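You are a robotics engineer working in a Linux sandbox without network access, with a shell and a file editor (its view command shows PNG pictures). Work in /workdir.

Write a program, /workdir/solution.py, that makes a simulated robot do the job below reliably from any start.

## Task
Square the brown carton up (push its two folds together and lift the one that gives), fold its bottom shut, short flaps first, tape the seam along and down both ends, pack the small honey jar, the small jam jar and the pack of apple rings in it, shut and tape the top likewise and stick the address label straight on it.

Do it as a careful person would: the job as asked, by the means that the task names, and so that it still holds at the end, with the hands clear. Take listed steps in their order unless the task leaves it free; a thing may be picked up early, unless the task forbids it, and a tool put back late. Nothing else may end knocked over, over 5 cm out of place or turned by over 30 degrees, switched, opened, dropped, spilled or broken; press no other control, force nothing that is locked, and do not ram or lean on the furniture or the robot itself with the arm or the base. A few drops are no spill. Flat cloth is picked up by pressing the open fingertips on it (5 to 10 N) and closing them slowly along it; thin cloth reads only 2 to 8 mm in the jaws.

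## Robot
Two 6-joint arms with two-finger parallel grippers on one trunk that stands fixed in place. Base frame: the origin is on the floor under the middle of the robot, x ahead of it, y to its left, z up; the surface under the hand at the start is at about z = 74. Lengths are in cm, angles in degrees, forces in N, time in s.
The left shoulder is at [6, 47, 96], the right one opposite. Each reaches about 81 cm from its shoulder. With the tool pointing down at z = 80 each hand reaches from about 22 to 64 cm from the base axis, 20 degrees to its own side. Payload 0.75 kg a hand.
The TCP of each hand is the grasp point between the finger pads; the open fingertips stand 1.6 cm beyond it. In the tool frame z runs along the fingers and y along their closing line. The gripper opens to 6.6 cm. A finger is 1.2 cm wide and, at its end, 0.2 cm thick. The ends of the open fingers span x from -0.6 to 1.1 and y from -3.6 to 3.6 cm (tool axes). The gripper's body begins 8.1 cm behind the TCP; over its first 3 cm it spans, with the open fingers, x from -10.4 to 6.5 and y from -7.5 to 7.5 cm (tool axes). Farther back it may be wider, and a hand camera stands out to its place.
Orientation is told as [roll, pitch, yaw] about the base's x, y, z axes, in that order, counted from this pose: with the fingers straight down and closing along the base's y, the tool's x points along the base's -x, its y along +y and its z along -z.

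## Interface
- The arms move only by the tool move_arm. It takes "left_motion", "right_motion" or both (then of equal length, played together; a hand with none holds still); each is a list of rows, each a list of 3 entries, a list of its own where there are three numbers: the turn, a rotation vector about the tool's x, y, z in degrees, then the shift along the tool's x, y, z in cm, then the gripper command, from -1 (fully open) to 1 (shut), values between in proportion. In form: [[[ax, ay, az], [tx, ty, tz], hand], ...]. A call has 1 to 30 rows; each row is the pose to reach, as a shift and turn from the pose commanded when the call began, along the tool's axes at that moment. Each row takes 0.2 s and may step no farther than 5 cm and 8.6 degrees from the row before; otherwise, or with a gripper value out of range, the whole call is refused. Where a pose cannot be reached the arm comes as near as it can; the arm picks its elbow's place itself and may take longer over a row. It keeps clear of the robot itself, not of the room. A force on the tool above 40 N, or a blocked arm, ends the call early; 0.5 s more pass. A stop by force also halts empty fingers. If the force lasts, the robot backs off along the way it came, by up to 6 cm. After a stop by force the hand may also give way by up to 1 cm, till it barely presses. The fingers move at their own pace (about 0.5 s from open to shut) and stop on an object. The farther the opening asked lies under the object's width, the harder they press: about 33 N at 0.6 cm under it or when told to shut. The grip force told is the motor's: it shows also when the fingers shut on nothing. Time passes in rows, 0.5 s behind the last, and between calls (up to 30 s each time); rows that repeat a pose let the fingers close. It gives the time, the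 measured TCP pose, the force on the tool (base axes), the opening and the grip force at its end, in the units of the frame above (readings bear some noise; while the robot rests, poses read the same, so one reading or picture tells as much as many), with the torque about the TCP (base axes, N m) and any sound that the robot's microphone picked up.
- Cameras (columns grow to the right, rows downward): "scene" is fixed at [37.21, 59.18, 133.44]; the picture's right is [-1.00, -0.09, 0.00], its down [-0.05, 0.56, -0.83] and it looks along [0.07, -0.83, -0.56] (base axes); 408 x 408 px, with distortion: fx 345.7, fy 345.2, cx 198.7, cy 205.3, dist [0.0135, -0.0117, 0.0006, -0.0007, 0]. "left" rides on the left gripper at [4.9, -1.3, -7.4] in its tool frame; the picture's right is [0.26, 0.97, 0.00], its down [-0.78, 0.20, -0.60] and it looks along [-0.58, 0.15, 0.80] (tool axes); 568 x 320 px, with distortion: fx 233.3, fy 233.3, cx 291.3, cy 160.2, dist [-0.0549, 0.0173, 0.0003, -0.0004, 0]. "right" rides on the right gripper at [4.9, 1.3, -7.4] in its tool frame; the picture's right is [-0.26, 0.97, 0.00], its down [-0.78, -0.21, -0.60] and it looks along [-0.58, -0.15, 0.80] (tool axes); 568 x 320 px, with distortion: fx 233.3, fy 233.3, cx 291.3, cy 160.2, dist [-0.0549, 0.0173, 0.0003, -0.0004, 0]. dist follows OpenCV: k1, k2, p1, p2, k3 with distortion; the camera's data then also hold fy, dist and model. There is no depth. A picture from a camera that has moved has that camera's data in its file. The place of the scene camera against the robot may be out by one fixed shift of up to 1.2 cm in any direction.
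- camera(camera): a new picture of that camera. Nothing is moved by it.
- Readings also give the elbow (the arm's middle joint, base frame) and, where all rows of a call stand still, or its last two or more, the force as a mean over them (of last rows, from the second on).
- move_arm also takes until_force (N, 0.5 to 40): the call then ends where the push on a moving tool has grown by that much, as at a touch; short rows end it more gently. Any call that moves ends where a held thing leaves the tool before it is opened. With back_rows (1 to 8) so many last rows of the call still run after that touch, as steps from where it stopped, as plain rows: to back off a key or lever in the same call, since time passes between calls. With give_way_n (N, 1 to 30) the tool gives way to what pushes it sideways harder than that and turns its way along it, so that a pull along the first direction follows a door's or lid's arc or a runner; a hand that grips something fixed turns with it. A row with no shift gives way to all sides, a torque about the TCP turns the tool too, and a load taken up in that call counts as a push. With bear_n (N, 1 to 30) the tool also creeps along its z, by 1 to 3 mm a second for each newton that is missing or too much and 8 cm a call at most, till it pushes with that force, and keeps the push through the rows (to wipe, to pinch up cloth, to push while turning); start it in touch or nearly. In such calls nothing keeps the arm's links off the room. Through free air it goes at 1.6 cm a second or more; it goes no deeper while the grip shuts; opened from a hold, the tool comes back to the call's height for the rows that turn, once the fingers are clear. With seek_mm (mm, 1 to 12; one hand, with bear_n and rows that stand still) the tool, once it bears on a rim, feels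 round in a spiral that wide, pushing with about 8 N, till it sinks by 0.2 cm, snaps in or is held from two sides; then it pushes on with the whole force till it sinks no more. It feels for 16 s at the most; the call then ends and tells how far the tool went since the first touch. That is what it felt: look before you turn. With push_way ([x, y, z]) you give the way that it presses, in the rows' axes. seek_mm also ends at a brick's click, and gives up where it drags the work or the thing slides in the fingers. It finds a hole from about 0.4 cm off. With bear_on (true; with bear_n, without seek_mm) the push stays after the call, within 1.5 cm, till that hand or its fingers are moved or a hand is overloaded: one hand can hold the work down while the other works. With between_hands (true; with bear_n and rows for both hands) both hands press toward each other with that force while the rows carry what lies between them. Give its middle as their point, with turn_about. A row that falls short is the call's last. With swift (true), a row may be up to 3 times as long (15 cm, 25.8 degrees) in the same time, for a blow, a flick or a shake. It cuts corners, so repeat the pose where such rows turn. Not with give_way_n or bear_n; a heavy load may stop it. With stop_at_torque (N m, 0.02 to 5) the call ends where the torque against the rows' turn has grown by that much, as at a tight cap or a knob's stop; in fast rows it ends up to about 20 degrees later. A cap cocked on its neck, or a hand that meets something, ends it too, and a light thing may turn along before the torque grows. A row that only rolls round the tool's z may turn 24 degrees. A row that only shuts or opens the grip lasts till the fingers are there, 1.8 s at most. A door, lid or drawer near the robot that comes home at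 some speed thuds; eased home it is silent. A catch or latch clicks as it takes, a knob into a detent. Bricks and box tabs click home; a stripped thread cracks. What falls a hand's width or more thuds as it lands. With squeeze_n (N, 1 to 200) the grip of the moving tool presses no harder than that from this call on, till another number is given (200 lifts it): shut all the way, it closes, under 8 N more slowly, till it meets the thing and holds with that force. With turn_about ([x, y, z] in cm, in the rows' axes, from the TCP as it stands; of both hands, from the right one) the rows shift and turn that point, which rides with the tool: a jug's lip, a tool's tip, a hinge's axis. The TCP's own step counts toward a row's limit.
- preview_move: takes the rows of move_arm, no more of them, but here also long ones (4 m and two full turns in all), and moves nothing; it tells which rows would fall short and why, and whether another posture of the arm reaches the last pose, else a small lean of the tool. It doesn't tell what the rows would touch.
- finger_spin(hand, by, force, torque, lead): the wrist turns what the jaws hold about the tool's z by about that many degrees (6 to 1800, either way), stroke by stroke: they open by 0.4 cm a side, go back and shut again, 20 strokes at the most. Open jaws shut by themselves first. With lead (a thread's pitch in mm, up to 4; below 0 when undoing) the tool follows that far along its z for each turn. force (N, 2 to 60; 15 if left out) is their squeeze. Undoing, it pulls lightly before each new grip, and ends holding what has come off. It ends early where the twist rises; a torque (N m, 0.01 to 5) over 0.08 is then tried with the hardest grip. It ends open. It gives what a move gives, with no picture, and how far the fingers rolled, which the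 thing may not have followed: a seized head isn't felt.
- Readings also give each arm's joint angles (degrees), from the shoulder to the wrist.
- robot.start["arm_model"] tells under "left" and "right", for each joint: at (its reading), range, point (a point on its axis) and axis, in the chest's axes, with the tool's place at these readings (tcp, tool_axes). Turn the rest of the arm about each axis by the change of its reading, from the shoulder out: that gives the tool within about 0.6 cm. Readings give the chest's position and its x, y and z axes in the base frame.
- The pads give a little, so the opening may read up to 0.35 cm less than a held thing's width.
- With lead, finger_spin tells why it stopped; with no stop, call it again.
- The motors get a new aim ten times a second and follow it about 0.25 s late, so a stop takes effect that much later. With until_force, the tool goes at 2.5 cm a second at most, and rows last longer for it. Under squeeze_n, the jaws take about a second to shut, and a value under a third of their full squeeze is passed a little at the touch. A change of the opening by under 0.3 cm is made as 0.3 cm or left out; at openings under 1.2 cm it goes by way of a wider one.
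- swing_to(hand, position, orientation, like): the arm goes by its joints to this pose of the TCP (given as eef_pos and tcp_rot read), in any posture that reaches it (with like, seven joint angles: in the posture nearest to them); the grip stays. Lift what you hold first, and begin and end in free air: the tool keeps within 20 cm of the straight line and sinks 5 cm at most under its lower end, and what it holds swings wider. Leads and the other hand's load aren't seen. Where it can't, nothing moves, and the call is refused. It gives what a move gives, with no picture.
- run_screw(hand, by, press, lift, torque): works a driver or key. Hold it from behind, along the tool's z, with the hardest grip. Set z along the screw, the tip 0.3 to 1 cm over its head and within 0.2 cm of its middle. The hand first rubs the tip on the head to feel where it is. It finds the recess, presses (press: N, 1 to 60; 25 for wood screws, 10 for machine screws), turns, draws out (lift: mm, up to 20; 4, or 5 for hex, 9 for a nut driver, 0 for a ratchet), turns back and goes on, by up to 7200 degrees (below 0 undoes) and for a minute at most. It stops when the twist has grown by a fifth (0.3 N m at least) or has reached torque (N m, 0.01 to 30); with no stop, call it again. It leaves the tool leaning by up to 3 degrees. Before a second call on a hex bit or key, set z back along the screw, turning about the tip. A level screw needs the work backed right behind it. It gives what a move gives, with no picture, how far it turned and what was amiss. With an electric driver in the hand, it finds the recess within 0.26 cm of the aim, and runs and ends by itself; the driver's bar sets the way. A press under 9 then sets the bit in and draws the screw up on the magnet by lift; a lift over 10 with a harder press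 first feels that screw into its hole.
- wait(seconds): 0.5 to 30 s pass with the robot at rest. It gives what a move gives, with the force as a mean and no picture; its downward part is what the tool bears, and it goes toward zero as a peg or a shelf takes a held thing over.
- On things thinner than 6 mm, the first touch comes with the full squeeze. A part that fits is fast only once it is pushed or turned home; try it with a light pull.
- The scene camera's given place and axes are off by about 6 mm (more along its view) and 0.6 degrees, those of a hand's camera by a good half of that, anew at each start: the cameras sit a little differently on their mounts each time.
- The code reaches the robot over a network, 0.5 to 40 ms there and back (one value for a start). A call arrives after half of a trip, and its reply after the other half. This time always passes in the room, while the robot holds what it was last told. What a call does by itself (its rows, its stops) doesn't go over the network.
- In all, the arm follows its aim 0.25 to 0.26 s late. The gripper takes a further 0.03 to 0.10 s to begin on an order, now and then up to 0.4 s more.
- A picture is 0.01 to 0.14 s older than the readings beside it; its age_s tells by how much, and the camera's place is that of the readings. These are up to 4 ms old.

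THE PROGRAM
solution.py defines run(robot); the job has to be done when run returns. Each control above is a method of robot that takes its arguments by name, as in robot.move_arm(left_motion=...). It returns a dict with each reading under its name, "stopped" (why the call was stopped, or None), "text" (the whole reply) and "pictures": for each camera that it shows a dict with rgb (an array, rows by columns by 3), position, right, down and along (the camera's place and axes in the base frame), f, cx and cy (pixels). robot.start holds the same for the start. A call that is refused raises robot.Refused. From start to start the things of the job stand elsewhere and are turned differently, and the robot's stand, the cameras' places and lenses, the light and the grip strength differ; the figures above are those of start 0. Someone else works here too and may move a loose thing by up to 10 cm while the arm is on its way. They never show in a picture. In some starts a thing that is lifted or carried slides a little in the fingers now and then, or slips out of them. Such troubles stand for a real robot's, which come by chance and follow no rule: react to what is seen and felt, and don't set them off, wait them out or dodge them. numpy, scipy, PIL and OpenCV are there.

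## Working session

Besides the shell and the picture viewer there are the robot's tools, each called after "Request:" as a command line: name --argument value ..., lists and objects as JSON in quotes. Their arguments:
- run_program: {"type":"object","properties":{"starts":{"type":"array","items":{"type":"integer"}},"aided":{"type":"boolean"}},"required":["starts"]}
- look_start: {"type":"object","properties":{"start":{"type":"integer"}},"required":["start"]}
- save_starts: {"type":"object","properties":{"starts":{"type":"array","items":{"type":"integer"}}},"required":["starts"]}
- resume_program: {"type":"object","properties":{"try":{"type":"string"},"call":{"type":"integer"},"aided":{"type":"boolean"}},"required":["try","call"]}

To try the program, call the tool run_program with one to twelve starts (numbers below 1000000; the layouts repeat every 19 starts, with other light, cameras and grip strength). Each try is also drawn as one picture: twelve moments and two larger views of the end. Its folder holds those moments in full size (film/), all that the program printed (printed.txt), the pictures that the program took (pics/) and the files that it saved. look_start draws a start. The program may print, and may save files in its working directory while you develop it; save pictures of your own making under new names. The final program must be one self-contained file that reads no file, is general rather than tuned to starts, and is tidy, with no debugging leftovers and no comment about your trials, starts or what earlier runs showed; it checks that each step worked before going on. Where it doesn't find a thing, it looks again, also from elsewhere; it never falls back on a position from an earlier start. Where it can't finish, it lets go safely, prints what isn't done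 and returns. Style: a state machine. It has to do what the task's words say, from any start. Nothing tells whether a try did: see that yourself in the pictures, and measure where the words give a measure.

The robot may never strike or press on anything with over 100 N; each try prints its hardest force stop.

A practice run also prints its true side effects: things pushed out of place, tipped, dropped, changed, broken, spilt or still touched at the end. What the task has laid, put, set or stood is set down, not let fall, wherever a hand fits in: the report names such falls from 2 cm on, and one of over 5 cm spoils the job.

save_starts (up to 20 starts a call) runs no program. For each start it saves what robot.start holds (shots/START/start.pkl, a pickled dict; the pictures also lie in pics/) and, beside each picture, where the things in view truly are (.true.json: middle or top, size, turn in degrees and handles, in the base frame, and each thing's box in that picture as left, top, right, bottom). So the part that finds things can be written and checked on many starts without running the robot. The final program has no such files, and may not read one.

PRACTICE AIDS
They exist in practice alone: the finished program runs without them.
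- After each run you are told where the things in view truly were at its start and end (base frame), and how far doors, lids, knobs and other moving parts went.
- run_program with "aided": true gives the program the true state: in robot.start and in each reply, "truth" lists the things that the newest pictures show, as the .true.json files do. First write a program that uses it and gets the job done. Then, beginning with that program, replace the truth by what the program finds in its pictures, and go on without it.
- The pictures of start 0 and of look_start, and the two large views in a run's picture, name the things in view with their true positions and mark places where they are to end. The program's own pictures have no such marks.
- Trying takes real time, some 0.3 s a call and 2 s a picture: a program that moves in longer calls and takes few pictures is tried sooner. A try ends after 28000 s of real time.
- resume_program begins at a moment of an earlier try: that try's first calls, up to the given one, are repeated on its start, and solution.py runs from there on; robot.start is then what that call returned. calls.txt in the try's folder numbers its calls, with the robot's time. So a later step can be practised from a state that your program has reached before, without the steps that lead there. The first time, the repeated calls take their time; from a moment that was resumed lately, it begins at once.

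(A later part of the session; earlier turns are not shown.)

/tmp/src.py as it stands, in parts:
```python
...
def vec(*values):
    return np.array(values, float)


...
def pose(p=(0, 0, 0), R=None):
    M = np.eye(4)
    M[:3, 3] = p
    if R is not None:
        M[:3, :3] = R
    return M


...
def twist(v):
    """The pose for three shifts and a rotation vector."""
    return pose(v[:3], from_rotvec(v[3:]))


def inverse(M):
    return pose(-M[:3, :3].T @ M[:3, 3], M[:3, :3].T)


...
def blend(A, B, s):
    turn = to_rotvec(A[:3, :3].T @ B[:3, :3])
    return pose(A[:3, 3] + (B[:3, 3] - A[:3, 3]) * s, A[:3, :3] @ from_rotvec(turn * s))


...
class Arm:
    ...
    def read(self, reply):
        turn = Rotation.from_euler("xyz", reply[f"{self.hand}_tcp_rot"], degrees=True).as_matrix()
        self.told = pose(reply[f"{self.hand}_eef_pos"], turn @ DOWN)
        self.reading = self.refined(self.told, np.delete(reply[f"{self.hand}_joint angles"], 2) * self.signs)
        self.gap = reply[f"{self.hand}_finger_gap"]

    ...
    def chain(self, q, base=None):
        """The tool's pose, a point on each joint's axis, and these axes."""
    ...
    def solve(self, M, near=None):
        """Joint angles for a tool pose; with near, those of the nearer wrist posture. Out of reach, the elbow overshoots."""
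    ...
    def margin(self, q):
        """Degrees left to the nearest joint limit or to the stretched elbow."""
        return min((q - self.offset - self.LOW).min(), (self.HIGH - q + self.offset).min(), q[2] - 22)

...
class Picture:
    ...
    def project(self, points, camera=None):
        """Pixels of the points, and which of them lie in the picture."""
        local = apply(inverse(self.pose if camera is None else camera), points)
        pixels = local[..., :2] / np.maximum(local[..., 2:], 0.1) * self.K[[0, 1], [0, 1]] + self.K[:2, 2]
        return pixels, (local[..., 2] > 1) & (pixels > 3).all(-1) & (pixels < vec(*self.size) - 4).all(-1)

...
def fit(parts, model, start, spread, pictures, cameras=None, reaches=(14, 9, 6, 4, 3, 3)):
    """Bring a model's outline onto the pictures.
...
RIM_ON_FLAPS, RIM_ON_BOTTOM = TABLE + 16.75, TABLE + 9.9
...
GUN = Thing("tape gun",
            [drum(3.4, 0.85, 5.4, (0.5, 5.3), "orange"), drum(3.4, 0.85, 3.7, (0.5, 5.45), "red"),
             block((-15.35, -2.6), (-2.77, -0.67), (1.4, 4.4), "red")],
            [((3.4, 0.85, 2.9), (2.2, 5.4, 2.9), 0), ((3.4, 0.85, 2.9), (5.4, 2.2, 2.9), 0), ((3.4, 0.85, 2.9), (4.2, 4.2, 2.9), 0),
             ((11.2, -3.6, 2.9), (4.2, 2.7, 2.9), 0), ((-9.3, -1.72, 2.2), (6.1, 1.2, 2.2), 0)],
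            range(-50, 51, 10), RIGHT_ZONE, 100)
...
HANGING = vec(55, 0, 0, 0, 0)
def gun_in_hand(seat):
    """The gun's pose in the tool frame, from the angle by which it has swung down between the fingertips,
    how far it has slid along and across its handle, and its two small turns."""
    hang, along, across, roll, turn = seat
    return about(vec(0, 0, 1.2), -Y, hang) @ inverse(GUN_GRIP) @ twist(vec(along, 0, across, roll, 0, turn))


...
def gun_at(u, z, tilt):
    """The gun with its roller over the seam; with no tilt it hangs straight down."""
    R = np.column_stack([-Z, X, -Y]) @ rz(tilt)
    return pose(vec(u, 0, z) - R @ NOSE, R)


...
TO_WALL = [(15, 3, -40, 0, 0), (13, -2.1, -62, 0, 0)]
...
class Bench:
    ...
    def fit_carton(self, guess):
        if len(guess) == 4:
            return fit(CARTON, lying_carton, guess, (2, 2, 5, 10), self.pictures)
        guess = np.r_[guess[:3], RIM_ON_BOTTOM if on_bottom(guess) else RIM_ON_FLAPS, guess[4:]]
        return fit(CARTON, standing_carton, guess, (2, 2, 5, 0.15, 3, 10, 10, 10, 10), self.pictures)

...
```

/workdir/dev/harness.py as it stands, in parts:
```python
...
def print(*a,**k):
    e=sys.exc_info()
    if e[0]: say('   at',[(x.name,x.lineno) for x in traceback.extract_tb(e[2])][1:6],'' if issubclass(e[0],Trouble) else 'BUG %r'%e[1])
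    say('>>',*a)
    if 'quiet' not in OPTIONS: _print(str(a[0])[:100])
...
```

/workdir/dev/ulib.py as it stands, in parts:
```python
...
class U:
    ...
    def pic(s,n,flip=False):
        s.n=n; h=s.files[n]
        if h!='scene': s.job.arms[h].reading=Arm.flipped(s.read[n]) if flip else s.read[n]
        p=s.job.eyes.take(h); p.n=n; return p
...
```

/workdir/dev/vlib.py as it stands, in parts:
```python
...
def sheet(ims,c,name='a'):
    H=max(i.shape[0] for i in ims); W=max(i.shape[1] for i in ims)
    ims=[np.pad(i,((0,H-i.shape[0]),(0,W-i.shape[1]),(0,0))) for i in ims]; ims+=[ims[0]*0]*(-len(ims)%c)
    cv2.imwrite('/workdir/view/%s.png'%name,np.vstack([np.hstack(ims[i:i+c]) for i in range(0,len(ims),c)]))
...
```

View /workdir/runs/086_start410/film.png

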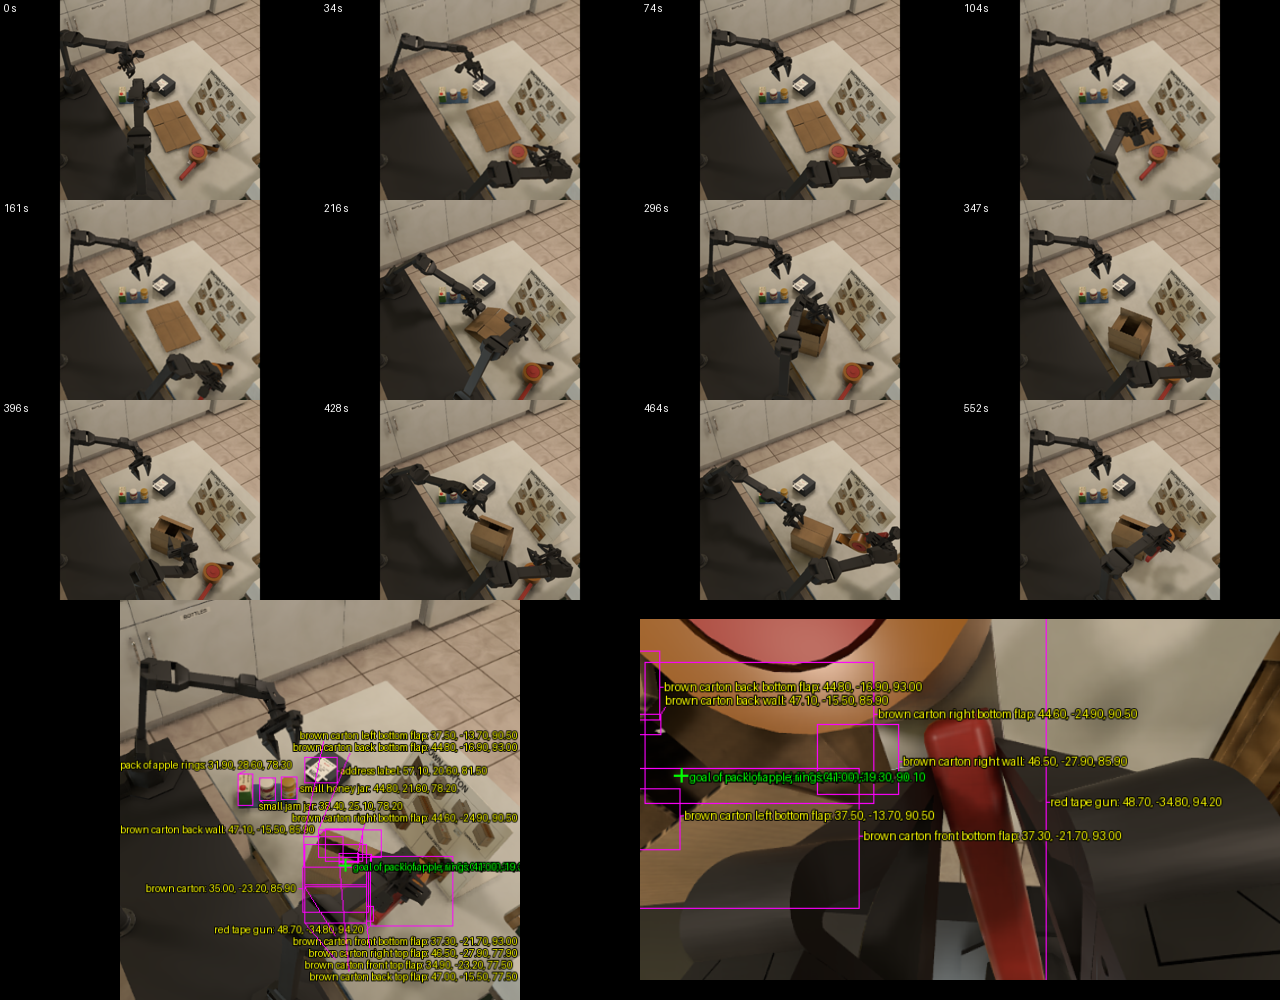

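```bash
cd /workdir; tail -62 runs/086_start410/calls.txt | cut -c1-170 | awk '{printf "%s | ", $0} END{print ""}'; ls runs/086_start410/pics | grep png | sort -n | tail -12 | tr '\n' ' '; ls runs/086_start410/film; cat dev/src/e_poses.py
```

```text
281 409.5 s move_arm | 282 414.0 s wait | 283 417.6 s move_arm | 284 419.7 s swing_to | 285 421.8 s swing_to | 286 422.8 s move_arm | 287 422.8 s camera | 288 423.9 s wait | 289 423.9 s camera | 290 425.0 s wait | 291 425.0 s camera | 292 426.9 s swing_to | 293 428.3 s swing_to | 294 428.4 s camera | 295 429.4 s wait | 296 429.5 s camera | 297 430.7 s move_arm | 298 432.1 s move_arm | 299 435.2 s move_arm | 300 435.3 s camera | 301 436.3 s wait | 302 436.4 s camera | 303 438.5 s swing_to | 304 438.6 s camera | 305 439.6 s wait | 306 439.6 s camera | 307 441.6 s move_arm | 308 443.6 s move_arm | 309 449.6 s move_arm | 310 451.1 s move_arm | 311 453.1 s move_arm | 312 459.6 s move_arm | 313 461.6 s move_arm | 314 464.3 s move_arm | 315 464.4 s camera | 316 465.4 s wait | 317 465.5 s camera | 318 468.2 s move_arm | 319 469.2 s move_arm | 320 470.2 s move_arm | 321 471.1 s move_arm | 322 472.1 s move_arm | 323 473.2 s move_arm | 324 475.6 s move_arm | 325 480.2 s move_arm | 326 482.4 s swing_to | 327 483.3 s move_arm | 328 487.3 s move_arm | 329 493.8 s move_arm | 330 497.4 s move_arm | 331 503.4 s move_arm | 332 506.7 s move_arm | 333 512.6 s move_arm | 334 516.0 s move_arm | 335 521.8 s move_arm | 336 525.1 s move_arm | 337 531.0 s move_arm | 338 534.4 s move_arm | 339 540.2 s move_arm | 340 543.6 s move_arm | 341 549.4 s move_arm | 342 552.0 s move_arm | 
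307_left.png 318_scene.png 320_left.png 322_right.png 325_scene.png 327_right.png 331_scene.png 333_right.png 335_scene.png 337_right.png 347_scene.png 349_right.png 00_0s.png
01_34s.png
02_74s.png
03_104s.png
04_161s.png
05_216s.png
06_296s.png
07_347s.png
08_396s.png
09_428s.png
10_464s.png
11_552s.png
# ---------------------------------------------------------------- hand poses, in the carton's frame

HALF_OPEN = 4.0


def leaning(lean, toward, camera):
    """Fingers down, then leaned to point toward a direction, with the hand's camera on a given side."""
    return aim(-Z * cos(lean) + toward * sin(lean), camera)


def flank(point, R, back, side=1):
    """The tool pose in which the fingers' narrow edge touches a point some way back from their tips."""
    return pose(point - R @ vec(side * (0.6 + 0.34 * back), 0, TIP - back), R)


def fold_stop(corner, lean=20, slide=0.0):
    """The left hand as a stop for the fold that stays on the table. It leans away from the rising wall."""
    lean = np.interp(corner, [45, 85, 95], [lean, 42, 47])
    return flank(vec(slide - 16.8, 0, 0.15 + 1.2 * sin(lean) + 0.4 * ramp(corner, 45, 55)), leaning(lean, X, -X), 0, -1)


def fold_lift(corner, slide=0.0):
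    """The right hand on the fold that rises. Near upright it presses from above, so that the tube does not slide away."""
    fold = vec(slide + 2.8 + 14 * cos(corner) + CARD * sin(corner), 0, 0.2 + 14.45 * sin(corner))
    R = leaning(np.interp(corner, [8, 30, 85, 95, 112, 130], [26, 20, -22, -35, -35, -25]), -X, X)
    return flank(fold, R, np.interp(corner, [5, 30, 85, 95], [0, 1.6, 1.6, 2.1]), -1)


def flap_pinch(turn):
    """The way in which the right hand takes the uppermost bottom flap of the lying tube."""
    return [tip(vec(0, -6.7, 14.5) - back * rz(turn) @ Y, rz(turn) @ rx(-dip) @ aim(Y, X)) for dip, back in ((25, 7.5), (12, 3.5), (0, 0))]


def flap_edge(hinge, out, angle):
    """The outer corner of a flap's free edge; out is the direction in which its wall faces."""
    return hinge + FLAP * (Z * cos(angle) - out * sin(angle)) + CARD * (out * cos(angle) + Z * sin(angle))


def short_hook(end, angle):
    """The shut right hand hooked over the short flap at an end (1 or -1)."""
    out, lean = X * end, np.interp(angle, [62, 104], [50, 0])
    slope = max(lean + 17, angle)
    point = flap_edge(out * 10 - Z * 0.38, out, angle) + 2.2 * (out * sin(slope) - Z * cos(slope)) + 0.2 * (out * cos(angle) + Z * sin(angle))
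    return tip(point, leaning(lean, out, -Y))


def shorts_hold(height, u=-5.0):
    """The open right hand with a fingertip on each short flap."""
    R = leaning(18, -X, -Y)
    return tip(vec(u, -2.8, height) - 3.4 * R[:, 1] * np.sign(R[2, 1]), R)


def long_ramp(side, angle):
    """A shut hand lying across the long flap of a side (1 or -1) like a ramp that wedges it inward."""
    ahead = unit(vec(side, -side, 0))
    R = leaning(90 - np.interp(angle, [42, 58, 80], [0, 16, 32]), ahead, -Z - ahead)
    return flank(flap_edge(vec(-7.7, 7, 0) if side > 0 else vec(3.5, -7, 0), Y * side, angle), R, 2.2)


def longs_hold(angle):
    """The left hand with a fingertip on each long flap, and its opening."""
    M = tip(vec(-6, 0, 5.1 * cos(angle) + CARD * sin(angle)), aim(X - 1.3 * Z, -Z))
    return M, min(2 * (7 - 5.1 * sin(angle) + CARD * cos(angle)) - 0.4, OPEN)


def side_hold(height, w=5.5):
    """The shut left hand on the top, beside the tape gun's track."""
    return tip(vec(-2, w, height), aim(unit(X - Y) - Z, -Z))


def corner_grip(end, pitch, away=0.0):
    """An open hand astride an upright edge, in the frame of the point that the carton is turned about."""
    inward = end * unit(Y - X)
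    return tip(end * vec(8.02, -5.02, 0) - inward * (away + 0.8 * max(sin(pitch), 0)), aim(inward * cos(pitch) - Z * sin(pitch), Z))


NOSE = vec(14.2, -5.1, 0)  # the gun's roller, in the frame of the gun's middle
GUN_GRIP = tip(vec(-4.4, -1.72, -0.9), aim(-Z, X))
GUN_POINTS = np.vstack([apply(pose((0, 0, -2.9)), part.points[::3]) for part in GUN.parts])
HANGING = vec(55, 0, 0, 0, 0)


def gun_in_hand(seat):
    """The gun's pose in the tool frame, from the angle by which it has swung down between the fingertips,
    how far it has slid along and across its handle, and its two small turns."""
    hang, along, across, roll, turn = seat
    return about(vec(0, 0, 1.2), -Y, hang) @ inverse(GUN_GRIP) @ twist(vec(along, 0, across, roll, 0, turn))


def handle_grip(G, along, lean):
    """A hand on the handle of the gun that lies at G. Its camera is on that side of the handle which has to end up behind."""
    ahead = unit(G[:3, 0] * (1, 1, 0))
    return tip(apply(G, (along, -1.72, 2.9)) - 0.5 * Z, leaning(lean, ahead, -ahead * G[2, 2]))


def gun_at(u, z, tilt):
    """The gun with its roller over the seam; with no tilt it hangs straight down."""
    R = np.column_stack([-Z, X, -Y]) @ rz(tilt)
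    return pose(vec(u, 0, z) - R @ NOSE, R)


def grasp(top, yaw, lean, depth):
    """A hand that takes a thing from above, with its fingertips some way below the thing's top."""
    return pose(top, rz(yaw)) @ tip(-depth * Z, ry(lean) @ DOWN)


def jar_grip(lean, camera, roll):
    """In a jar's own frame, a hand that takes it from the side which is up when it lies; its camera is on one side (1 or -1) of the fingers."""
    return pose(4 * Z, rz(roll) @ leaning(lean, X, camera * X + camera * Z))


# For each of the goods: its height, its width in the jaws, the squeeze that it takes, and where it goes in the
# carton: u, w and yaw, the lean of the hand that holds it, and the tilt that keeps that hand off the flaps.
Good = collections.namedtuple("Good", "height width squeeze u w yaw lean tilt")
PACKING = {HONEY.name: Good(6.8, 4.7, 15, -4.6, 3.8, 0, -4, 11),
           JAM.name: Good(6.8, 4.7, 15, -3.7, -1.9, 8, 12, 10.5),
           PACK.name: Good(7.0, 4.5, 8, 3.9, 1.1, -7, 0, -8)}


def packed_foot(good):
    """A thing's pose as it touches the carton's floor."""
    return pose((good.u, good.w, 2.4 * abs(sin(good.tilt)) - 9.05), rz(good.yaw + 90) @ rx(good.tilt))


def packed_grasp(good):
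    """The right hand as it stands a thing on the carton's floor."""
    return packed_foot(good) @ grasp(good.height * Z, 0, good.lean, 2.2)


# The stages of a stroke with the tape gun: the roller's u and z, the gun's tilt, and the push along u and z.
TO_WALL = [(15, 3, -40, 0, 0), (13, -2.1, -62, 0, 0)]
ON_WALL = [(11.5, -2.1, -62, 0, 0), (11.5, -2.1, -62, -6, 0)]
UP_WALL = [(11.5, -1.5, -68, -5, 4), (11.5, 0.5, -68, -5, 4)]
ONTO_TOP = [(10.3, 2.2, -45, -5, 1), (9.3, 1.7, -25, -4, -4), (7, 1.5, -10, -3, -7), (2, 1.5, -10, -3, -9)]
ALONG_TOP = [(-4, 1.5, 0, -2, -8), (-9.3, 1.5, 25, -1, -7)]
OVER_EDGE = [(-10.8, 1.4, 45, 0, -6), (-11.4, 0.4, 60, 5, -5)]
DOWN_WALL = [(-11.5, -0.4, 69, 8, -3), (-11.5, -2, 69, 8, -2), (-11.5, -4.3, 64, 8, -1)]
CUT = [(-10.35 - max(1.15, 2.3 * cos(tilt) - 1.3 * sin(tilt)), -4.6, tilt, 4, -2) for tilt in (55, 45, 35, 25)]
AWAY = [(-15, -5, 20, 0, 0), (-16, 8, 0, 0, 0)]

LABEL_SPOT = pose((0, 3.3, CARD))  # in the label's own frame, x runs from its free end to its far end
LABEL_PINCH = tip(vec(-3.3, 0, 0), aim(X * cos(20) - Z * sin(20), Y))  # one finger over and one under the free end


def label_press(x, height=0.0):
    """The right hand with its fingertips side by side on the label."""
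    return tip(vec(x, 0, height + 0.1), leaning(10, -X, X))
```

```bash
cd /workdir; cat dev/src/b_robot.py
```

```text
# ---------------------------------------------------------------- the robot

OPEN = 6.6
TIP = 1.6  # the fingertips' place beyond the TCP
DOWN = np.diag([-1.0, 1, -1])


class Trouble(Exception):
    """A step did not turn out as it should."""


class Stopped(Trouble):
    """A move was cut short."""


def tip(point, R):
    """The tool pose that puts the middle between the fingertips at a point."""
    return pose(point - R[:, 2] * TIP, R)


@functools.lru_cache(None)
def hand_points(gap=OPEN):
    """Points on the outside of the fingers, their rail, the camera, the housing and the wrist."""
    points = [grid([-2.3, 2.3], np.linspace(-7.5, 7.5, 9), [-8.1, -11]), grid([4.3, 6.6], [-2.6, 0, 2.6], [-7.7, -10.2]),
              grid([-3.5, 3.5], [-3, 3], [-13, -16, -20])]
    points += [grid([x], [-3, 0, 3], [z]) for x, z in ((-7, -12.5), (-8.7, -11.5), (-10.4, -10.5), (-13, -13), (-12, -15.5))]
    for back in (0, 1, 2, 3, 4.5, 6, 7.4):
        points.append(grid(vec(-1, 0, 1) * (0.6 + 0.324 * back), vec(-1, 1) * (gap / 2 + 0.2 + 0.306 * back), [TIP - back]))
    return np.vstack(points)


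def clearance(points, solids):
    """The least distance from the points to the solids, each a pose, half sizes and a radius around them."""
    places, halves, radii = (np.array(column) for column in zip(*solids))
    x, y, z = (abs(places[:, :3, i] @ points.T - (places[:, :3, i] * places[:, :3, 3]).sum(1)[:, None]) - halves[:, i, None] for i in range(3))
    inside = np.minimum(np.maximum(np.maximum(x, y), z), 0)
    return ((np.sqrt(sum(np.maximum(beyond, 0) ** 2 for beyond in (x, y, z))) + inside).min(1) - radii).min()


class Arm:
    """One arm: its kinematics, what its readings are off by and what it was last told."""

    UPPER, FORE, HAND, BEND = 30.585, 30.0, 19.972, 11.225
    FLANGE = ry(-90) @ DOWN
    LOW, HIGH = vec(-175, -104, 2, -175, -105, -175), vec(175, 70, 172, 175, 126, 175)
    SAG = vec(0, -1.03, -0.33, 0, 0, 0)  # by how much a command has to lead a joint: against weight,
    PLAY = vec(0.17, 1.0, 0.45, 0.28, 0.3, 0.22)  # against friction,
    STIFFNESS = vec(2.9, 4.3, 3.6, 1.15, 1.8, 0.38)  # and against a load (N m per degree)

    def __init__(self, hand, reply):
        self.hand = hand
        self.shoulder = vec(6, 47 if hand == "left" else -47, 96)
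        self.base = pose(self.shoulder)
        self.signs = vec(-1, 1, 1, -1, 1, -1) if hand == "left" else np.ones(6)
        self.offset = np.zeros(6)
        self.trend = np.zeros(6)
        self.jaws = OPEN
        self.read(reply)
        self.rest()

    def read(self, reply):
        turn = Rotation.from_euler("xyz", reply[f"{self.hand}_tcp_rot"], degrees=True).as_matrix()
        self.told = pose(reply[f"{self.hand}_eef_pos"], turn @ DOWN)
        self.reading = self.refined(self.told, np.delete(reply[f"{self.hand}_joint angles"], 2) * self.signs)
        self.gap = reply[f"{self.hand}_finger_gap"]

    def refined(self, told, reading):
        q = self.solve(self.base @ shifted(told, -self.shoulder), reading)
        return reading if abs(q - reading).max() > 3 else q

    def as_told(self, reading):
        """The tool pose that the robot itself reckons from these joint readings."""
        return self.chain(reading, pose(self.shoulder))[0]

    def rest(self):
        """Note that the arm is commanded to where it is."""
        self.command, self.goal, self.load = self.told, self.tool, np.zeros(6)

    def settle(self):
        """Stay right here from now on, without leading the joints against their friction."""
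        self.goal, self.trend = self.tool, np.zeros(6)

    @property
    def q(self):
        return self.reading + self.offset

    @property
    def tool(self):
        return self.forward(self.q)

    def chain(self, q, base=None):
        """The tool's pose, a point on each joint's axis, and these axes."""
        base = self.base if base is None else base
        waist = base[:3, :3] @ rz(q[0])
        elbow = base[:3, 3] + waist @ ry(q[1] + self.BEND) @ Z * self.UPPER
        fore = waist @ ry(q[1] + q[2] - 90)
        wrist = elbow + fore[:, 0] * self.FORE
        rolled = fore @ rx(q[3])
        bent = rolled @ ry(q[4])
        R = bent @ rx(q[5]) @ self.FLANGE
        return (pose(wrist + R[:, 2] * self.HAND, R), np.array([base[:3, 3]] * 2 + [elbow] + [wrist] * 3),
                np.array([waist[:, 2], waist[:, 1], waist[:, 1], fore[:, 0], rolled[:, 1], bent[:, 0]]))

    def forward(self, q):
        return self.chain(q)[0]

    def solve(self, M, near=None):
        """Joint angles for a tool pose; with near, those of the nearer wrist posture. Out of reach, the elbow overshoots."""
        M = inverse(self.base) @ M
        d = M[:3, 3] - M[:3, 2] * self.HAND
        length = np.linalg.norm(d)
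        span = min(max(length, 5), self.UPPER + self.FORE - 0.02)
        dip = np.degrees(np.arccos(d[2] / length))
        a, b = np.degrees(np.arccos([(m * m + span * span - n * n) / (2 * m * span)
                                     for m, n in ((self.UPPER, self.FORE), (self.FORE, self.UPPER))]))
        W = (rz(heading(d)) @ ry(dip + b - 90)).T @ M[:3, :3] @ self.FLANGE.T
        wrist = np.degrees([np.arctan2(W[1, 0], -W[2, 0]), np.arccos(min(max(W[0, 0], -1), 1)), np.arctan2(W[0, 1], W[0, 2])])
        q = vec(heading(d), dip - a - self.BEND, a + b + self.BEND - 4 * abs(length - span), *wrist)
        if near is None:
            return q
        return min((near + wrap(option - near) for option in (q, self.flipped(q))), key=lambda o: abs(o - near).sum())

    @staticmethod
    def flipped(q):
        return wrap(q * vec(1, 1, 1, 1, -1, 1) + vec(0, 0, 0, 180, 0, 180))

    def margin(self, q):
        """Degrees left to the nearest joint limit or to the stretched elbow."""
        return min((q - self.offset - self.LOW).min(), (self.HIGH - q + self.offset).min(), q[2] - 22)

    def slack(self, M):
        """Degrees by which a pose lies within reach and away from the straight wrist."""
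        q = self.solve(M)
        return min(self.margin(q * (1, 1, 1, 0, 1, 0)), q[4] - 6)

    def reach(self, M, near):
        """Joint angles within the limits for a tool pose; where need be, the tool leans about its fingertips."""
        q = self.solve(M, near)
        if self.margin(q) >= 1:
            return q

        def miss(q):
            N = self.forward(q)
            return np.r_[apply(N, Z * TIP) - apply(M, Z * TIP), to_rotvec(N[:3, :3].T @ M[:3, :3]) / 25]

        low, high = np.maximum(self.LOW + self.offset, vec(-999, -999, 22, -999, -999, -999)) + 1, self.HIGH + self.offset - 1
        best = least_squares(miss, np.clip(q, low + 0.01, high - 0.01), bounds=(low, high), xtol=1e-4)
        if np.linalg.norm(best.fun) > 1.3:
            raise Trouble(f"the {self.hand} hand does not reach {M[:3, 3].round()}")
        return best.x

    def posture(self, way):
        """The joint angles at the start of a way from which all of it is best followed."""
        first = self.solve(way[0])
        poses = [blend(A, B, s) for A, B in zip(way, way[1:]) for s in np.linspace(0, 1, int(distance(A, B)[1] / 25) + 3)[1:]]
        options = []
        for start in (first, self.flipped(first)):
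            joints = list(itertools.accumulate(poses, lambda q, M: self.solve(M, q), initial=start))
            least = min(self.margin(np.r_[0, 0, 90, q[3:]]) for q in joints)
            options.append((100 * min(least, 5) + 10 * min(least, 30) - abs(start - self.q).sum(), start))
        return self.reach(way[0], max(options, key=lambda option: option[0])[1])

    def between(self, A, B, near=None):
        """Evenly spaced joint angles from pose A to pose B, in those wrist postures that lie closest together."""
        a, b = self.solve(A, near), self.solve(B)
        pairs = itertools.product([a, self.flipped(a)] if near is None else [a], [b, self.flipped(b)])
        a, b = min(pairs, key=lambda pair: abs(pair[1] - pair[0]).sum() - 50 * sum(min(self.margin(q), 0) for q in pair))
        a, b = self.reach(A, a), self.reach(B, b)
        return np.linspace(a, b, int(abs(b - a).max() / 10) + 3)

    def glide_way(self, A, B):
        return [self.forward(q) for q in self.between(A, B)]

    def body(self, q, gap=OPEN):
        """Points on the hand and along the forearm."""
        M, joints, _ = self.chain(q)
        fore = np.linspace(joints[3], joints[2], 6)
        return np.vstack([apply(M, hand_points(gap)), fore - 3.5 * Z, fore + 3 * Y, fore - 3 * Y])

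    def commands(self, targets):
        """The poses to command so that the tool gets to each target's pose and exerts its load there."""
        q, trend, out = self.q, self.trend, []
        for M, load, _ in targets:
            new = self.reach(M, q)
            moving = abs(new - q) > 0.06
            trend, q = np.where(moving, np.sign(new - q), trend), np.where(moving, new, q)
            _, joints, axes = self.chain(new)
            torque = np.cross(axes, M[:3, 3] - joints) @ load[:3] / 100 + axes @ load[3:]
            lead = new - self.offset + self.SAG + self.PLAY * trend + torque / self.STIFFNESS
            out.append((self.as_told(np.clip(lead, self.LOW + 0.1, self.HIGH - 0.1)), trend))
        return out

    def stations(self, poses, loads, jaws):
        """A way as a list of (pose, load, opening) that begins with the present one; None keeps a value."""
        poses = np.reshape(self.goal if poses is None else poses, (-1, 4, 4))
        loads = np.atleast_2d(self.load if loads is None else np.asarray(loads, float))
        loads = np.pad(loads, ((0, 0), (0, 6 - loads.shape[1])))
        openings = np.atleast_1d(self.jaws if jaws is None else jaws)
        first = (self.goal, self.load, self.jaws if len(openings) > 1 else openings[0])
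        return [first] + [tuple(v[min(i, len(v) - 1)] for v in (poses, loads, openings)) for i in range(len(poses))]


class Rig:
    """Moves both arms by true tool poses and by the forces that the tools are to exert."""

    def __init__(self, robot):
        self.robot = robot
        self.arms = {hand: Arm(hand, robot.start) for hand in HANDS}
        self.heard = []

    def call(self, control, **arguments):
        try:
            reply = getattr(self.robot, control)(**arguments)
        except self.robot.Refused as refusal:
            raise Trouble(f"{control} was refused: {refusal}") from refusal
        for arm in self.arms.values():
            arm.read(reply)
        for line in reply["text"].splitlines():
            if line.startswith("heard:"):
                self.heard += [sound.strip() for sound in line[6:].split(",")]
        return reply

    def wait(self, seconds):
        self.call("wait", seconds=seconds)

    def swing(self, hand, q, splits=3):
        """Go to a posture by the joints; a swing that is refused is made in halves."""
        arm = self.arms[hand]
        M = arm.as_told(q - arm.offset)
        turn = Rotation.from_matrix(M[:3, :3] @ DOWN).as_euler("xyz", degrees=True)
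        try:
            reply = self.call("swing_to", hand=hand, position=M[:3, 3].tolist(), orientation=turn.tolist(),
                              like=np.insert((q - arm.offset) * arm.signs, 2, 0).tolist())
        except Trouble:
            if not splits:
                raise
            self.swing(hand, (arm.q + q) / 2, splits - 1)
            return self.swing(hand, q, splits - 1)
        arm.command, arm.goal, arm.load = M, arm.forward(q), np.zeros(6)
        if reply["stopped"]:
            arm.rest()
            raise Stopped(reply["stopped"])

    def go(self, hand, poses=None, force=None, jaws=None, **options):
        self.move({hand: (poses, force, jaws)}, **options)

    def glide(self, hand, M, **options):
        """Carry something to a pose so that the joints turn evenly. Rows cannot pass the straight wrist, a swing can."""
        arm = self.arms[hand]
        joints = arm.between(arm.goal, M, arm.q)
        straight = [i for i, q in enumerate(joints[:-1]) if abs(q[4]) < 14]
        if straight:
            self.go(hand, [arm.forward(q) for q in joints[:max(straight[0], 1)]], turn=8, **options)
            joints = joints[straight[-1] + 1:]
            self.swing(hand, joints[0])
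        self.go(hand, [arm.forward(q) for q in joints], turn=8, **options)

    def move(self, ways, step=2.5, turn=6.0, hold=0, insist=False, **options):
        """Play a way (poses, loads, openings) for one hand or for each, in rows of at most step and turn.

        With insist it goes on after a few stops, as the joints' friction alone can cause them.
        """
        stations = {hand: self.arms[hand].stations(*way) for hand, way in ways.items()}
        count = max(map(len, stations.values()))
        stations = {hand: way + way[-1:] * (count - len(way)) for hand, way in stations.items()}
        targets = {hand: [] for hand in ways}
        for i in range(1, count):
            pairs = {hand: way[i - 1:i + 1] for hand, way in stations.items()}
            rows = max(np.max(vec(*distance(a[0], b[0]), np.linalg.norm(b[1] - a[1]), 1) / (step, turn, 2, 1)) for a, b in pairs.values())
            for hand, (a, b) in pairs.items():
                targets[hand] += [(blend(a[0], b[0], s), a[1] + (b[1] - a[1]) * s, a[2] + (b[2] - a[2]) * s)
                                  for s in np.linspace(0, 1, int(rows + 0.999) + 1)[1:]]
        targets = {hand: way + way[-1:] * hold for hand, way in targets.items()}
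        for _ in range(6):
            done = self.play(targets, insist, options)
            if done is None:
                return
            targets = {hand: way[done:] for hand, way in targets.items()}
        raise Stopped("the move is cut short again and again")

    def play(self, targets, insist, options):
        """Send the targets as rows. Returns None, or the target to go on from after a harmless stop."""
        commands = {hand: self.arms[hand].commands(way) for hand, way in targets.items()}
        last, rows = {hand: self.arms[hand].command for hand in targets}, []
        for i in range(len(next(iter(targets.values())))):
            parts = max(np.max(vec(*distance(last[hand], commands[hand][i][0])) / (4.9, 8.4)) for hand in targets)
            for s in np.linspace(0, 1, int(parts) + 2)[1:]:
                rows.append((i, {hand: blend(last[hand], commands[hand][i][0], s) for hand in targets}))
            last = rows[-1][1]
        for first in range(0, len(rows), 30):
            batch, motions = rows[first:first + 30], {}
            for hand in targets:
                steps = [(inverse(self.arms[hand].command) @ poses[hand], targets[hand][i][2]) for i, poses in batch]
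                motions[f"{hand}_motion"] = [[to_rotvec(D[:3, :3]).tolist(), D[:3, 3].tolist(), float(1 - 2 * np.clip(jaws / OPEN, 0, 1))]
                                             for D, jaws in steps]
            reply = self.call("move_arm", **motions, **options)
            cut = reply["stopped"] or next((line for line in reply["text"].splitlines() if "hand out of reach" in line), None)
            row = re.search(r"stopped in row (\d+)", cut or "")
            i, poses = batch[min(int(row[1]), len(batch)) - 1 if row else -1]
            for hand in targets:
                arm = self.arms[hand]
                (arm.goal, arm.load, arm.jaws), arm.command, arm.trend = targets[hand][i], poses[hand], commands[hand][i][1]
                if cut:
                    arm.rest()
            empty = cut and all(targets[hand][i][2] > 0.5 for hand in targets if f"({hand} hand)" in cut)
            if cut and (empty if "left the tool" in cut else insist):
                return i
            if cut:
                raise Stopped(cut)
        return None

    def free(self, hand, joints, solids, gap=OPEN):
        """The least clearance from the solids while the joints go straight from each posture to the next."""
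        arm = self.arms[hand]
        between = [q for a, b in zip(joints, joints[1:]) for q in np.linspace(a, b, int(abs((b - a) * (3, 3, 2, 1, 1, 0.7)).max() / 9) + 2)]
        return min(clearance(arm.body(q, gap), solids) for q in between)

    def travel(self, hand, way, solids):
        """Swing through free air to the first pose of a way, in the posture that suits all of it."""
        arm = self.arms[hand]
        goal = arm.posture(way)
        inward = [vec(0, 0, 0), vec(0, 0, 8), vec(-3, 0, 16), vec(-6, arm.shoulder[1] / 5, 22), vec(-10, arm.shoulder[1] / 2.5, 25)]
        ends = [[q for q in (arm.solve(shifted(arm.forward(end), d), end) for d in inward) if arm.margin(q) > 0] or [end] for end in (arm.q, goal)]
        needed = min(3.0, *(clearance(arm.body(q), solids) - 0.3 for q in (arm.q, goal)))
        best = None
        for i, j in sorted(itertools.product(*(range(len(e)) for e in ends)), key=lambda pair: (max(pair), sum(pair))):
            joints = [arm.q, ends[0][i], ends[1][j], goal]
            room = self.free(hand, joints, solids)
            if best is None or room > best[0]:
                best = room, joints
            if room >= needed:
                break
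        for a, b in zip(best[1], best[1][1:]):
            if abs(b - a).max() > 0.01:
                for q in np.linspace(a, b, int(abs((b - a) * (1.5, 1.5, 1.5, 1, 1, 0.4)).max() / 75) + 2)[1:]:
                    self.swing(hand, q)
```

```bash
cd /workdir; python3 - <<'E'
import cv2,numpy as np,glob
d='runs/086_start410/'
a=[cv2.resize(cv2.imread(d+f),(816,816),interpolation=cv2.INTER_CUBIC)[330:816,60:816] for f in ('pics/335_scene.png','pics/347_scene.png','film/11_552s.png')]
b=cv2.resize(cv2.imread(d+'pics/349_right.png'),(756,426)); b=np.pad(b,((0,60),(0,0),(0,0)))
cv2.imwrite('view/a.png',np.vstack([np.hstack(a[:2]),np.hstack([a[2],b])]))
E
```

```text
(no output)
```

View /workdir/view/a.png

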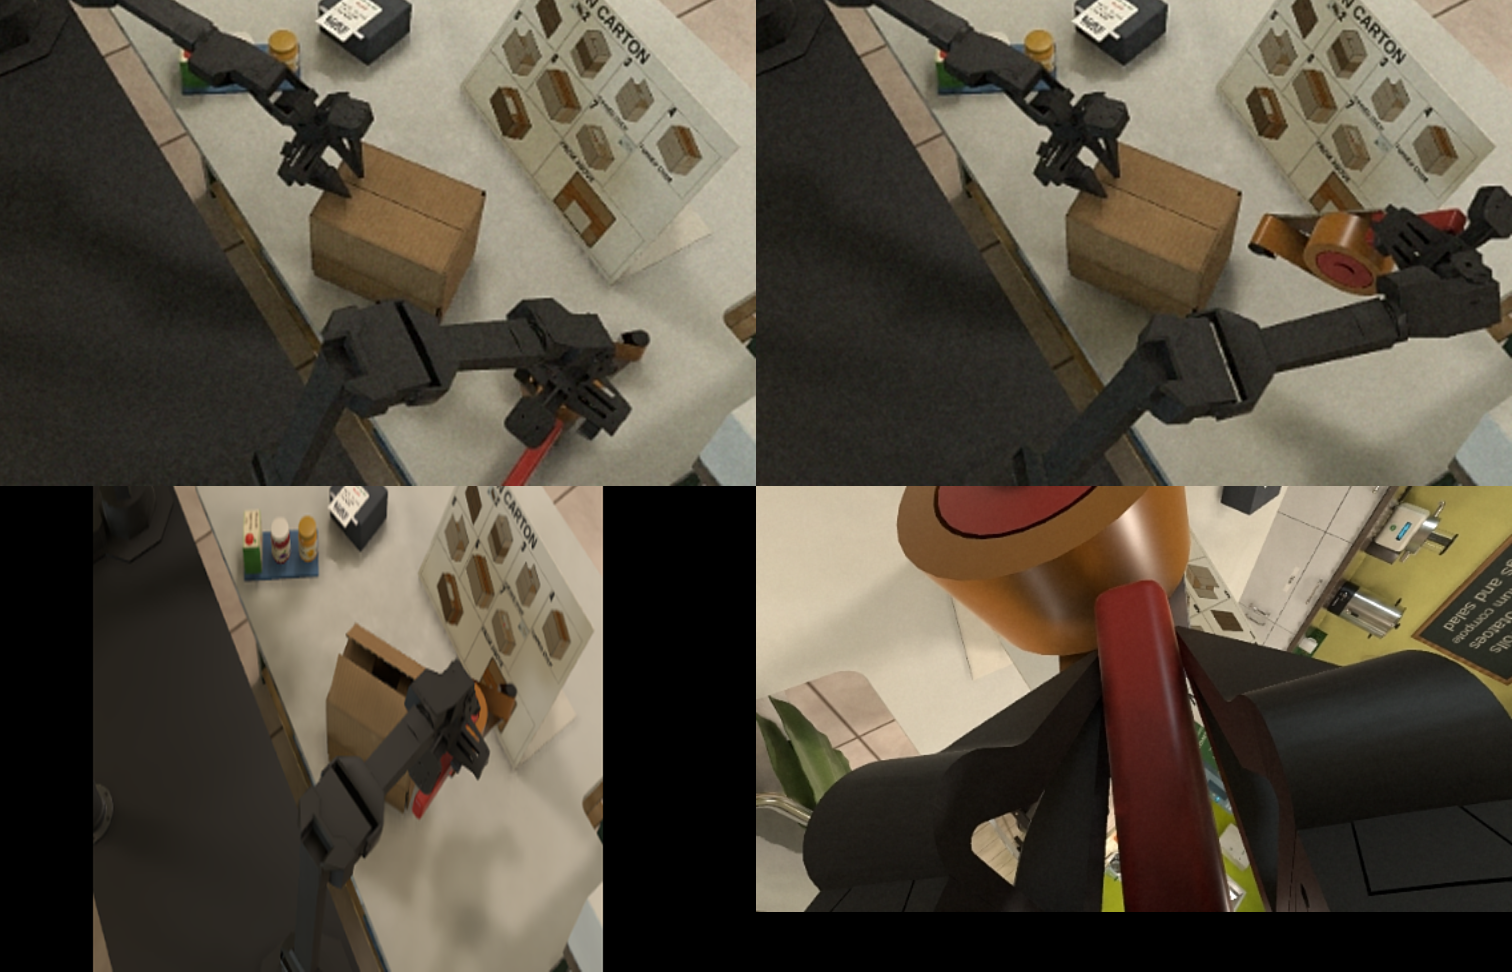

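```bash
cd /workdir; cat > /tmp/d410.py <<'E'
exec(open('/workdir/dev/ulib.py').read())
u=U('086_start410'); job=u.job
print(job.eyes.errors)
for i,arm in enumerate(job.arms.values()): arm.offset,arm.base=job.eyes.errors[3*i],pose(arm.shoulder)@twist(job.eyes.errors[3*i+1])
job.carton=job.before=vec(41,-19.3,-57,RIM_ON_FLAPS,90,90,90,90,90)
job.pictures=[u.pic(331),u.pic(333)]
pl,_,sup=job.fit_carton(job.carton); print(pl,sup); job.carton=pl
arm=job.arms['right']
for flip in (False,True):
    P=[u.pic(347),u.pic(349,flip)]; M=arm.tool
    seat,_,support=fit(GUN.parts,lambda seat:[M@gun_in_hand(seat)@pose(-2.9*Z)]*len(GUN.parts),HANGING,(8,1.5,0.3,1,1.5),P,reaches=(40,25,16,10,8,6))
    print('flip',flip,'q',arm.q,'seat',seat,support.tolist())
    held=gun_in_hand(seat); F=job.frame; q=arm.q
    A,B=[F@gun_at(*s[:3])@inverse(held) for s in TO_WALL]
    for s in np.linspace(0,1,7):
        M=blend(A,B,s); q=arm.solve(M,q); _,j,_=arm.chain(q); print(round(s,2),q,'margin %.1f'%arm.margin(q),'tcp',M[:3,3],'wrist',j[3],'elbow',j[2])
E
python3 /tmp/d410.py
```

```text
[[ 0.17  0.06  0.22 -0.08  0.95  1.56]
 [ 0.25  0.26 -0.03 -0.06 -0.16  0.  ]
 [-0.11 -0.07 -0.38 -0.34 -0.05  0.02]
 [-0.02  0.02  0.28  0.23 -0.88  1.88]
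 [-0.22 -0.05  0.02  0.06 -0.09 -0.  ]
 [-0.03  0.09 -0.18  0.09 -0.09 -0.02]
 [ 0.29  0.29 -0.45 -0.07 -0.34  0.02]]
[ 40.43 -19.42 -58.06  90.72  89.07  91.59  90.    90.75  90.  ] [[109 106]
 [ 83  86]]
flip False q [-15.82  25.76  67.45  50.77  88.55 -37.01] seat [57.18 -0.13 -0.23  0.34  0.49] [[80, 100], [56, 61]]
0.0 [-15.66  26.58  65.47  50.26  90.99 -36.  ] margin 34.1 tcp [ 56.06 -45.21 106.45] wrist [ 52.67 -60.23 119.17] elbow [ 23.8  -52.14 120.21]
0.17 [-16.5   28.81  66.94  52.63  91.17 -37.38] margin 34.0 tcp [ 56.21 -45.45 104.5 ] wrist [ 53.23 -61.14 116.5 ] elbow [ 24.61 -52.66 119.47]
0.33 [-17.28  31.32  67.97  54.89  91.57 -38.66] margin 33.6 tcp [ 56.35 -45.69 102.55] wrist [ 53.77 -62.   113.77] elbow [ 25.5  -53.22 118.58]
0.5 [-17.99  34.11  68.57  57.05  92.19 -39.79] margin 32.9 tcp [ 56.5  -45.92 100.6 ] wrist [ 54.29 -62.83 111.  ] elbow [ 26.44 -53.79 117.55]
0.67 [-18.65  37.17  68.72  59.12  93.02 -40.75] margin 32.1 tcp [ 56.65 -46.16  98.65] wrist [ 54.77 -63.6  108.19] elbow [ 27.42 -54.38 116.36]
0.83 [-19.25  40.47  68.41  61.1   94.03 -41.52] margin 29.5 tcp [ 56.79 -46.39  96.7 ] wrist [ 55.22 -64.33 105.33] elbow [ 28.41 -54.98 115.01]
1.0 [-19.8   44.02  67.65  63.01  95.22 -42.05] margin 26.0 tcp [ 56.94 -46.63  94.75] wrist [ 55.65 -65.01 102.44] elbow [ 29.4  -55.58 113.49]
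flip True q [ -15.82   25.76   67.45 -129.23  -90.31  142.99] seat [58.27 -0.08 -0.28  0.27  0.53] [[58, 111], [55, 61]]
0.0 [ -15.55   27.32   63.9  -130.34  -92.32  144.77] margin 13.6 tcp [ 56.06 -45.26 106.49] wrist [ 53.   -60.22 119.37] elbow [ 24.1  -52.18 119.97]
0.17 [ -16.39   29.51   65.41 -127.99  -92.45  143.39] margin 13.4 tcp [ 56.2  -45.5  104.54] wrist [ 53.57 -61.14 116.68] elbow [ 24.9  -52.71 119.22]
0.33 [ -17.17   32.01   66.47 -125.74  -92.81  142.12] margin 13.1 tcp [ 56.35 -45.74 102.59] wrist [ 54.12 -62.01 113.94] elbow [ 25.76 -53.26 118.33]
0.5 [ -17.89   34.78   67.08 -123.58  -93.39  140.99] margin 12.5 tcp [ 56.5  -45.98 100.63] wrist [ 54.64 -62.85 111.16] elbow [ 26.69 -53.83 117.29]
0.67 [ -18.55   37.83   67.23 -121.51  -94.18  140.03] margin 11.7 tcp [ 56.65 -46.21  98.68] wrist [ 55.13 -63.63 108.33] elbow [ 27.65 -54.42 116.1 ]
0.83 [ -19.16   41.13   66.92 -119.52  -95.17  139.27] margin 10.7 tcp [ 56.8  -46.45  96.72] wrist [ 55.59 -64.37 105.46] elbow [ 28.63 -55.02 114.73]
1.0 [ -19.71   44.69   66.14 -117.6   -96.33  138.75] margin 9.5 tcp [ 56.94 -46.69  94.77] wrist [ 56.02 -65.05 102.56] elbow [ 29.6  -55.61 113.2 ]
```

```bash
cd /workdir; cat > /tmp/d410b.py <<'E'
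exec(open('/workdir/dev/ulib.py').read())
u=U('086_start410'); job=u.job
W=vec(55.6,-65,102.4); out=[]
for n in u.ns:
    p=u.pic(n)
    px,seen=p.project(np.array([W,W-8*Y-10*Z,W-28*Z]))
    if seen[1:].all(): 
        im=np.clip(p.rgb[...,::-1],0,255).astype('uint8').copy()
        for q in px: cv2.circle(im,tuple(int(v) for v in q),4,(0,0,255),1)
        cv2.putText(im,str(n)+p.eye,(3,14),0,.5,(0,0,255),1); out.append((n,p.eye,im,p.pose[:3,3]))
print([(o[0],o[1],o[3].round()) for o in out])
seenp=[]; ims=[]
for n,e,im,pos in out:
    if all(np.linalg.norm(pos-s)>4 for s in seenp): seenp.append(pos); ims.append(im)
sheet(ims[:9],3)
E
python3 /tmp/d410b.py | cut -c1-600
```

```text
[(30, 'left', array([ 32.,  15., 106.])), (38, 'left', array([ 39.,  17., 103.])), (42, 'left', array([ 55.,  21., 103.])), (89, 'right', array([ 35., -35., 107.])), (109, 'right', array([ 40., -25., 109.]))]
```

View /workdir/view/a.png

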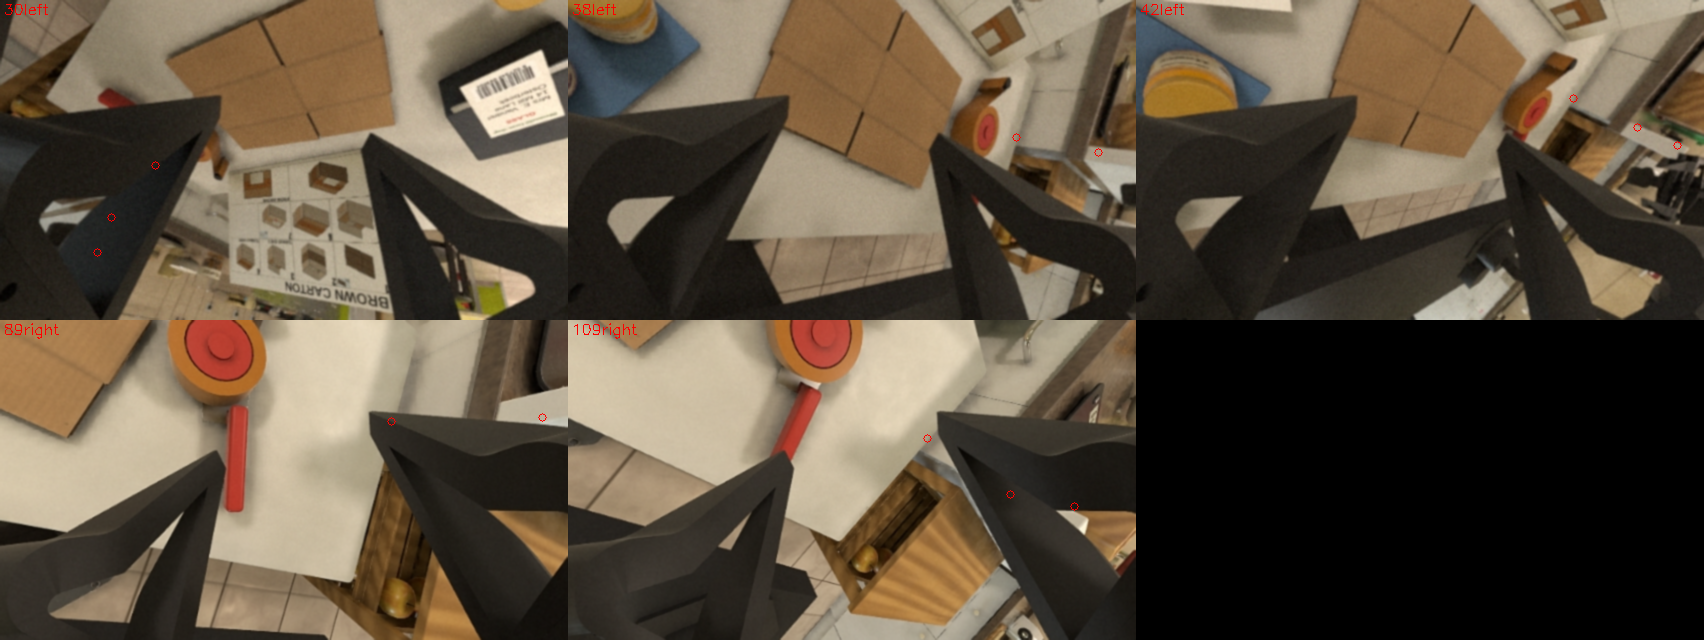

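```bash
cd /workdir; python3 - <<'E'
import cv2,numpy as np,glob
d='runs/086_start410/pics/'
def L(n): return cv2.imread(glob.glob(d+'%03d_*.png'%n)[0])
a=[cv2.resize(L(n)[y:y+200,368:568],(500,500),interpolation=cv2.INTER_CUBIC) for n,y in ((89,0),(42,40),(38,60),(109,60))]
b=[cv2.resize(L(n)[208:408,208:408],(500,500),interpolation=cv2.INTER_CUBIC) for n in (1,)]
r=cv2.resize(cv2.imread(d+'000_right.png'),(888,500))[:,388:]
cv2.imwrite('view/a.png',np.vstack([np.hstack(a[:3]),np.hstack([a[3],b[0],r])]))
E
```

```text
(no output)
```

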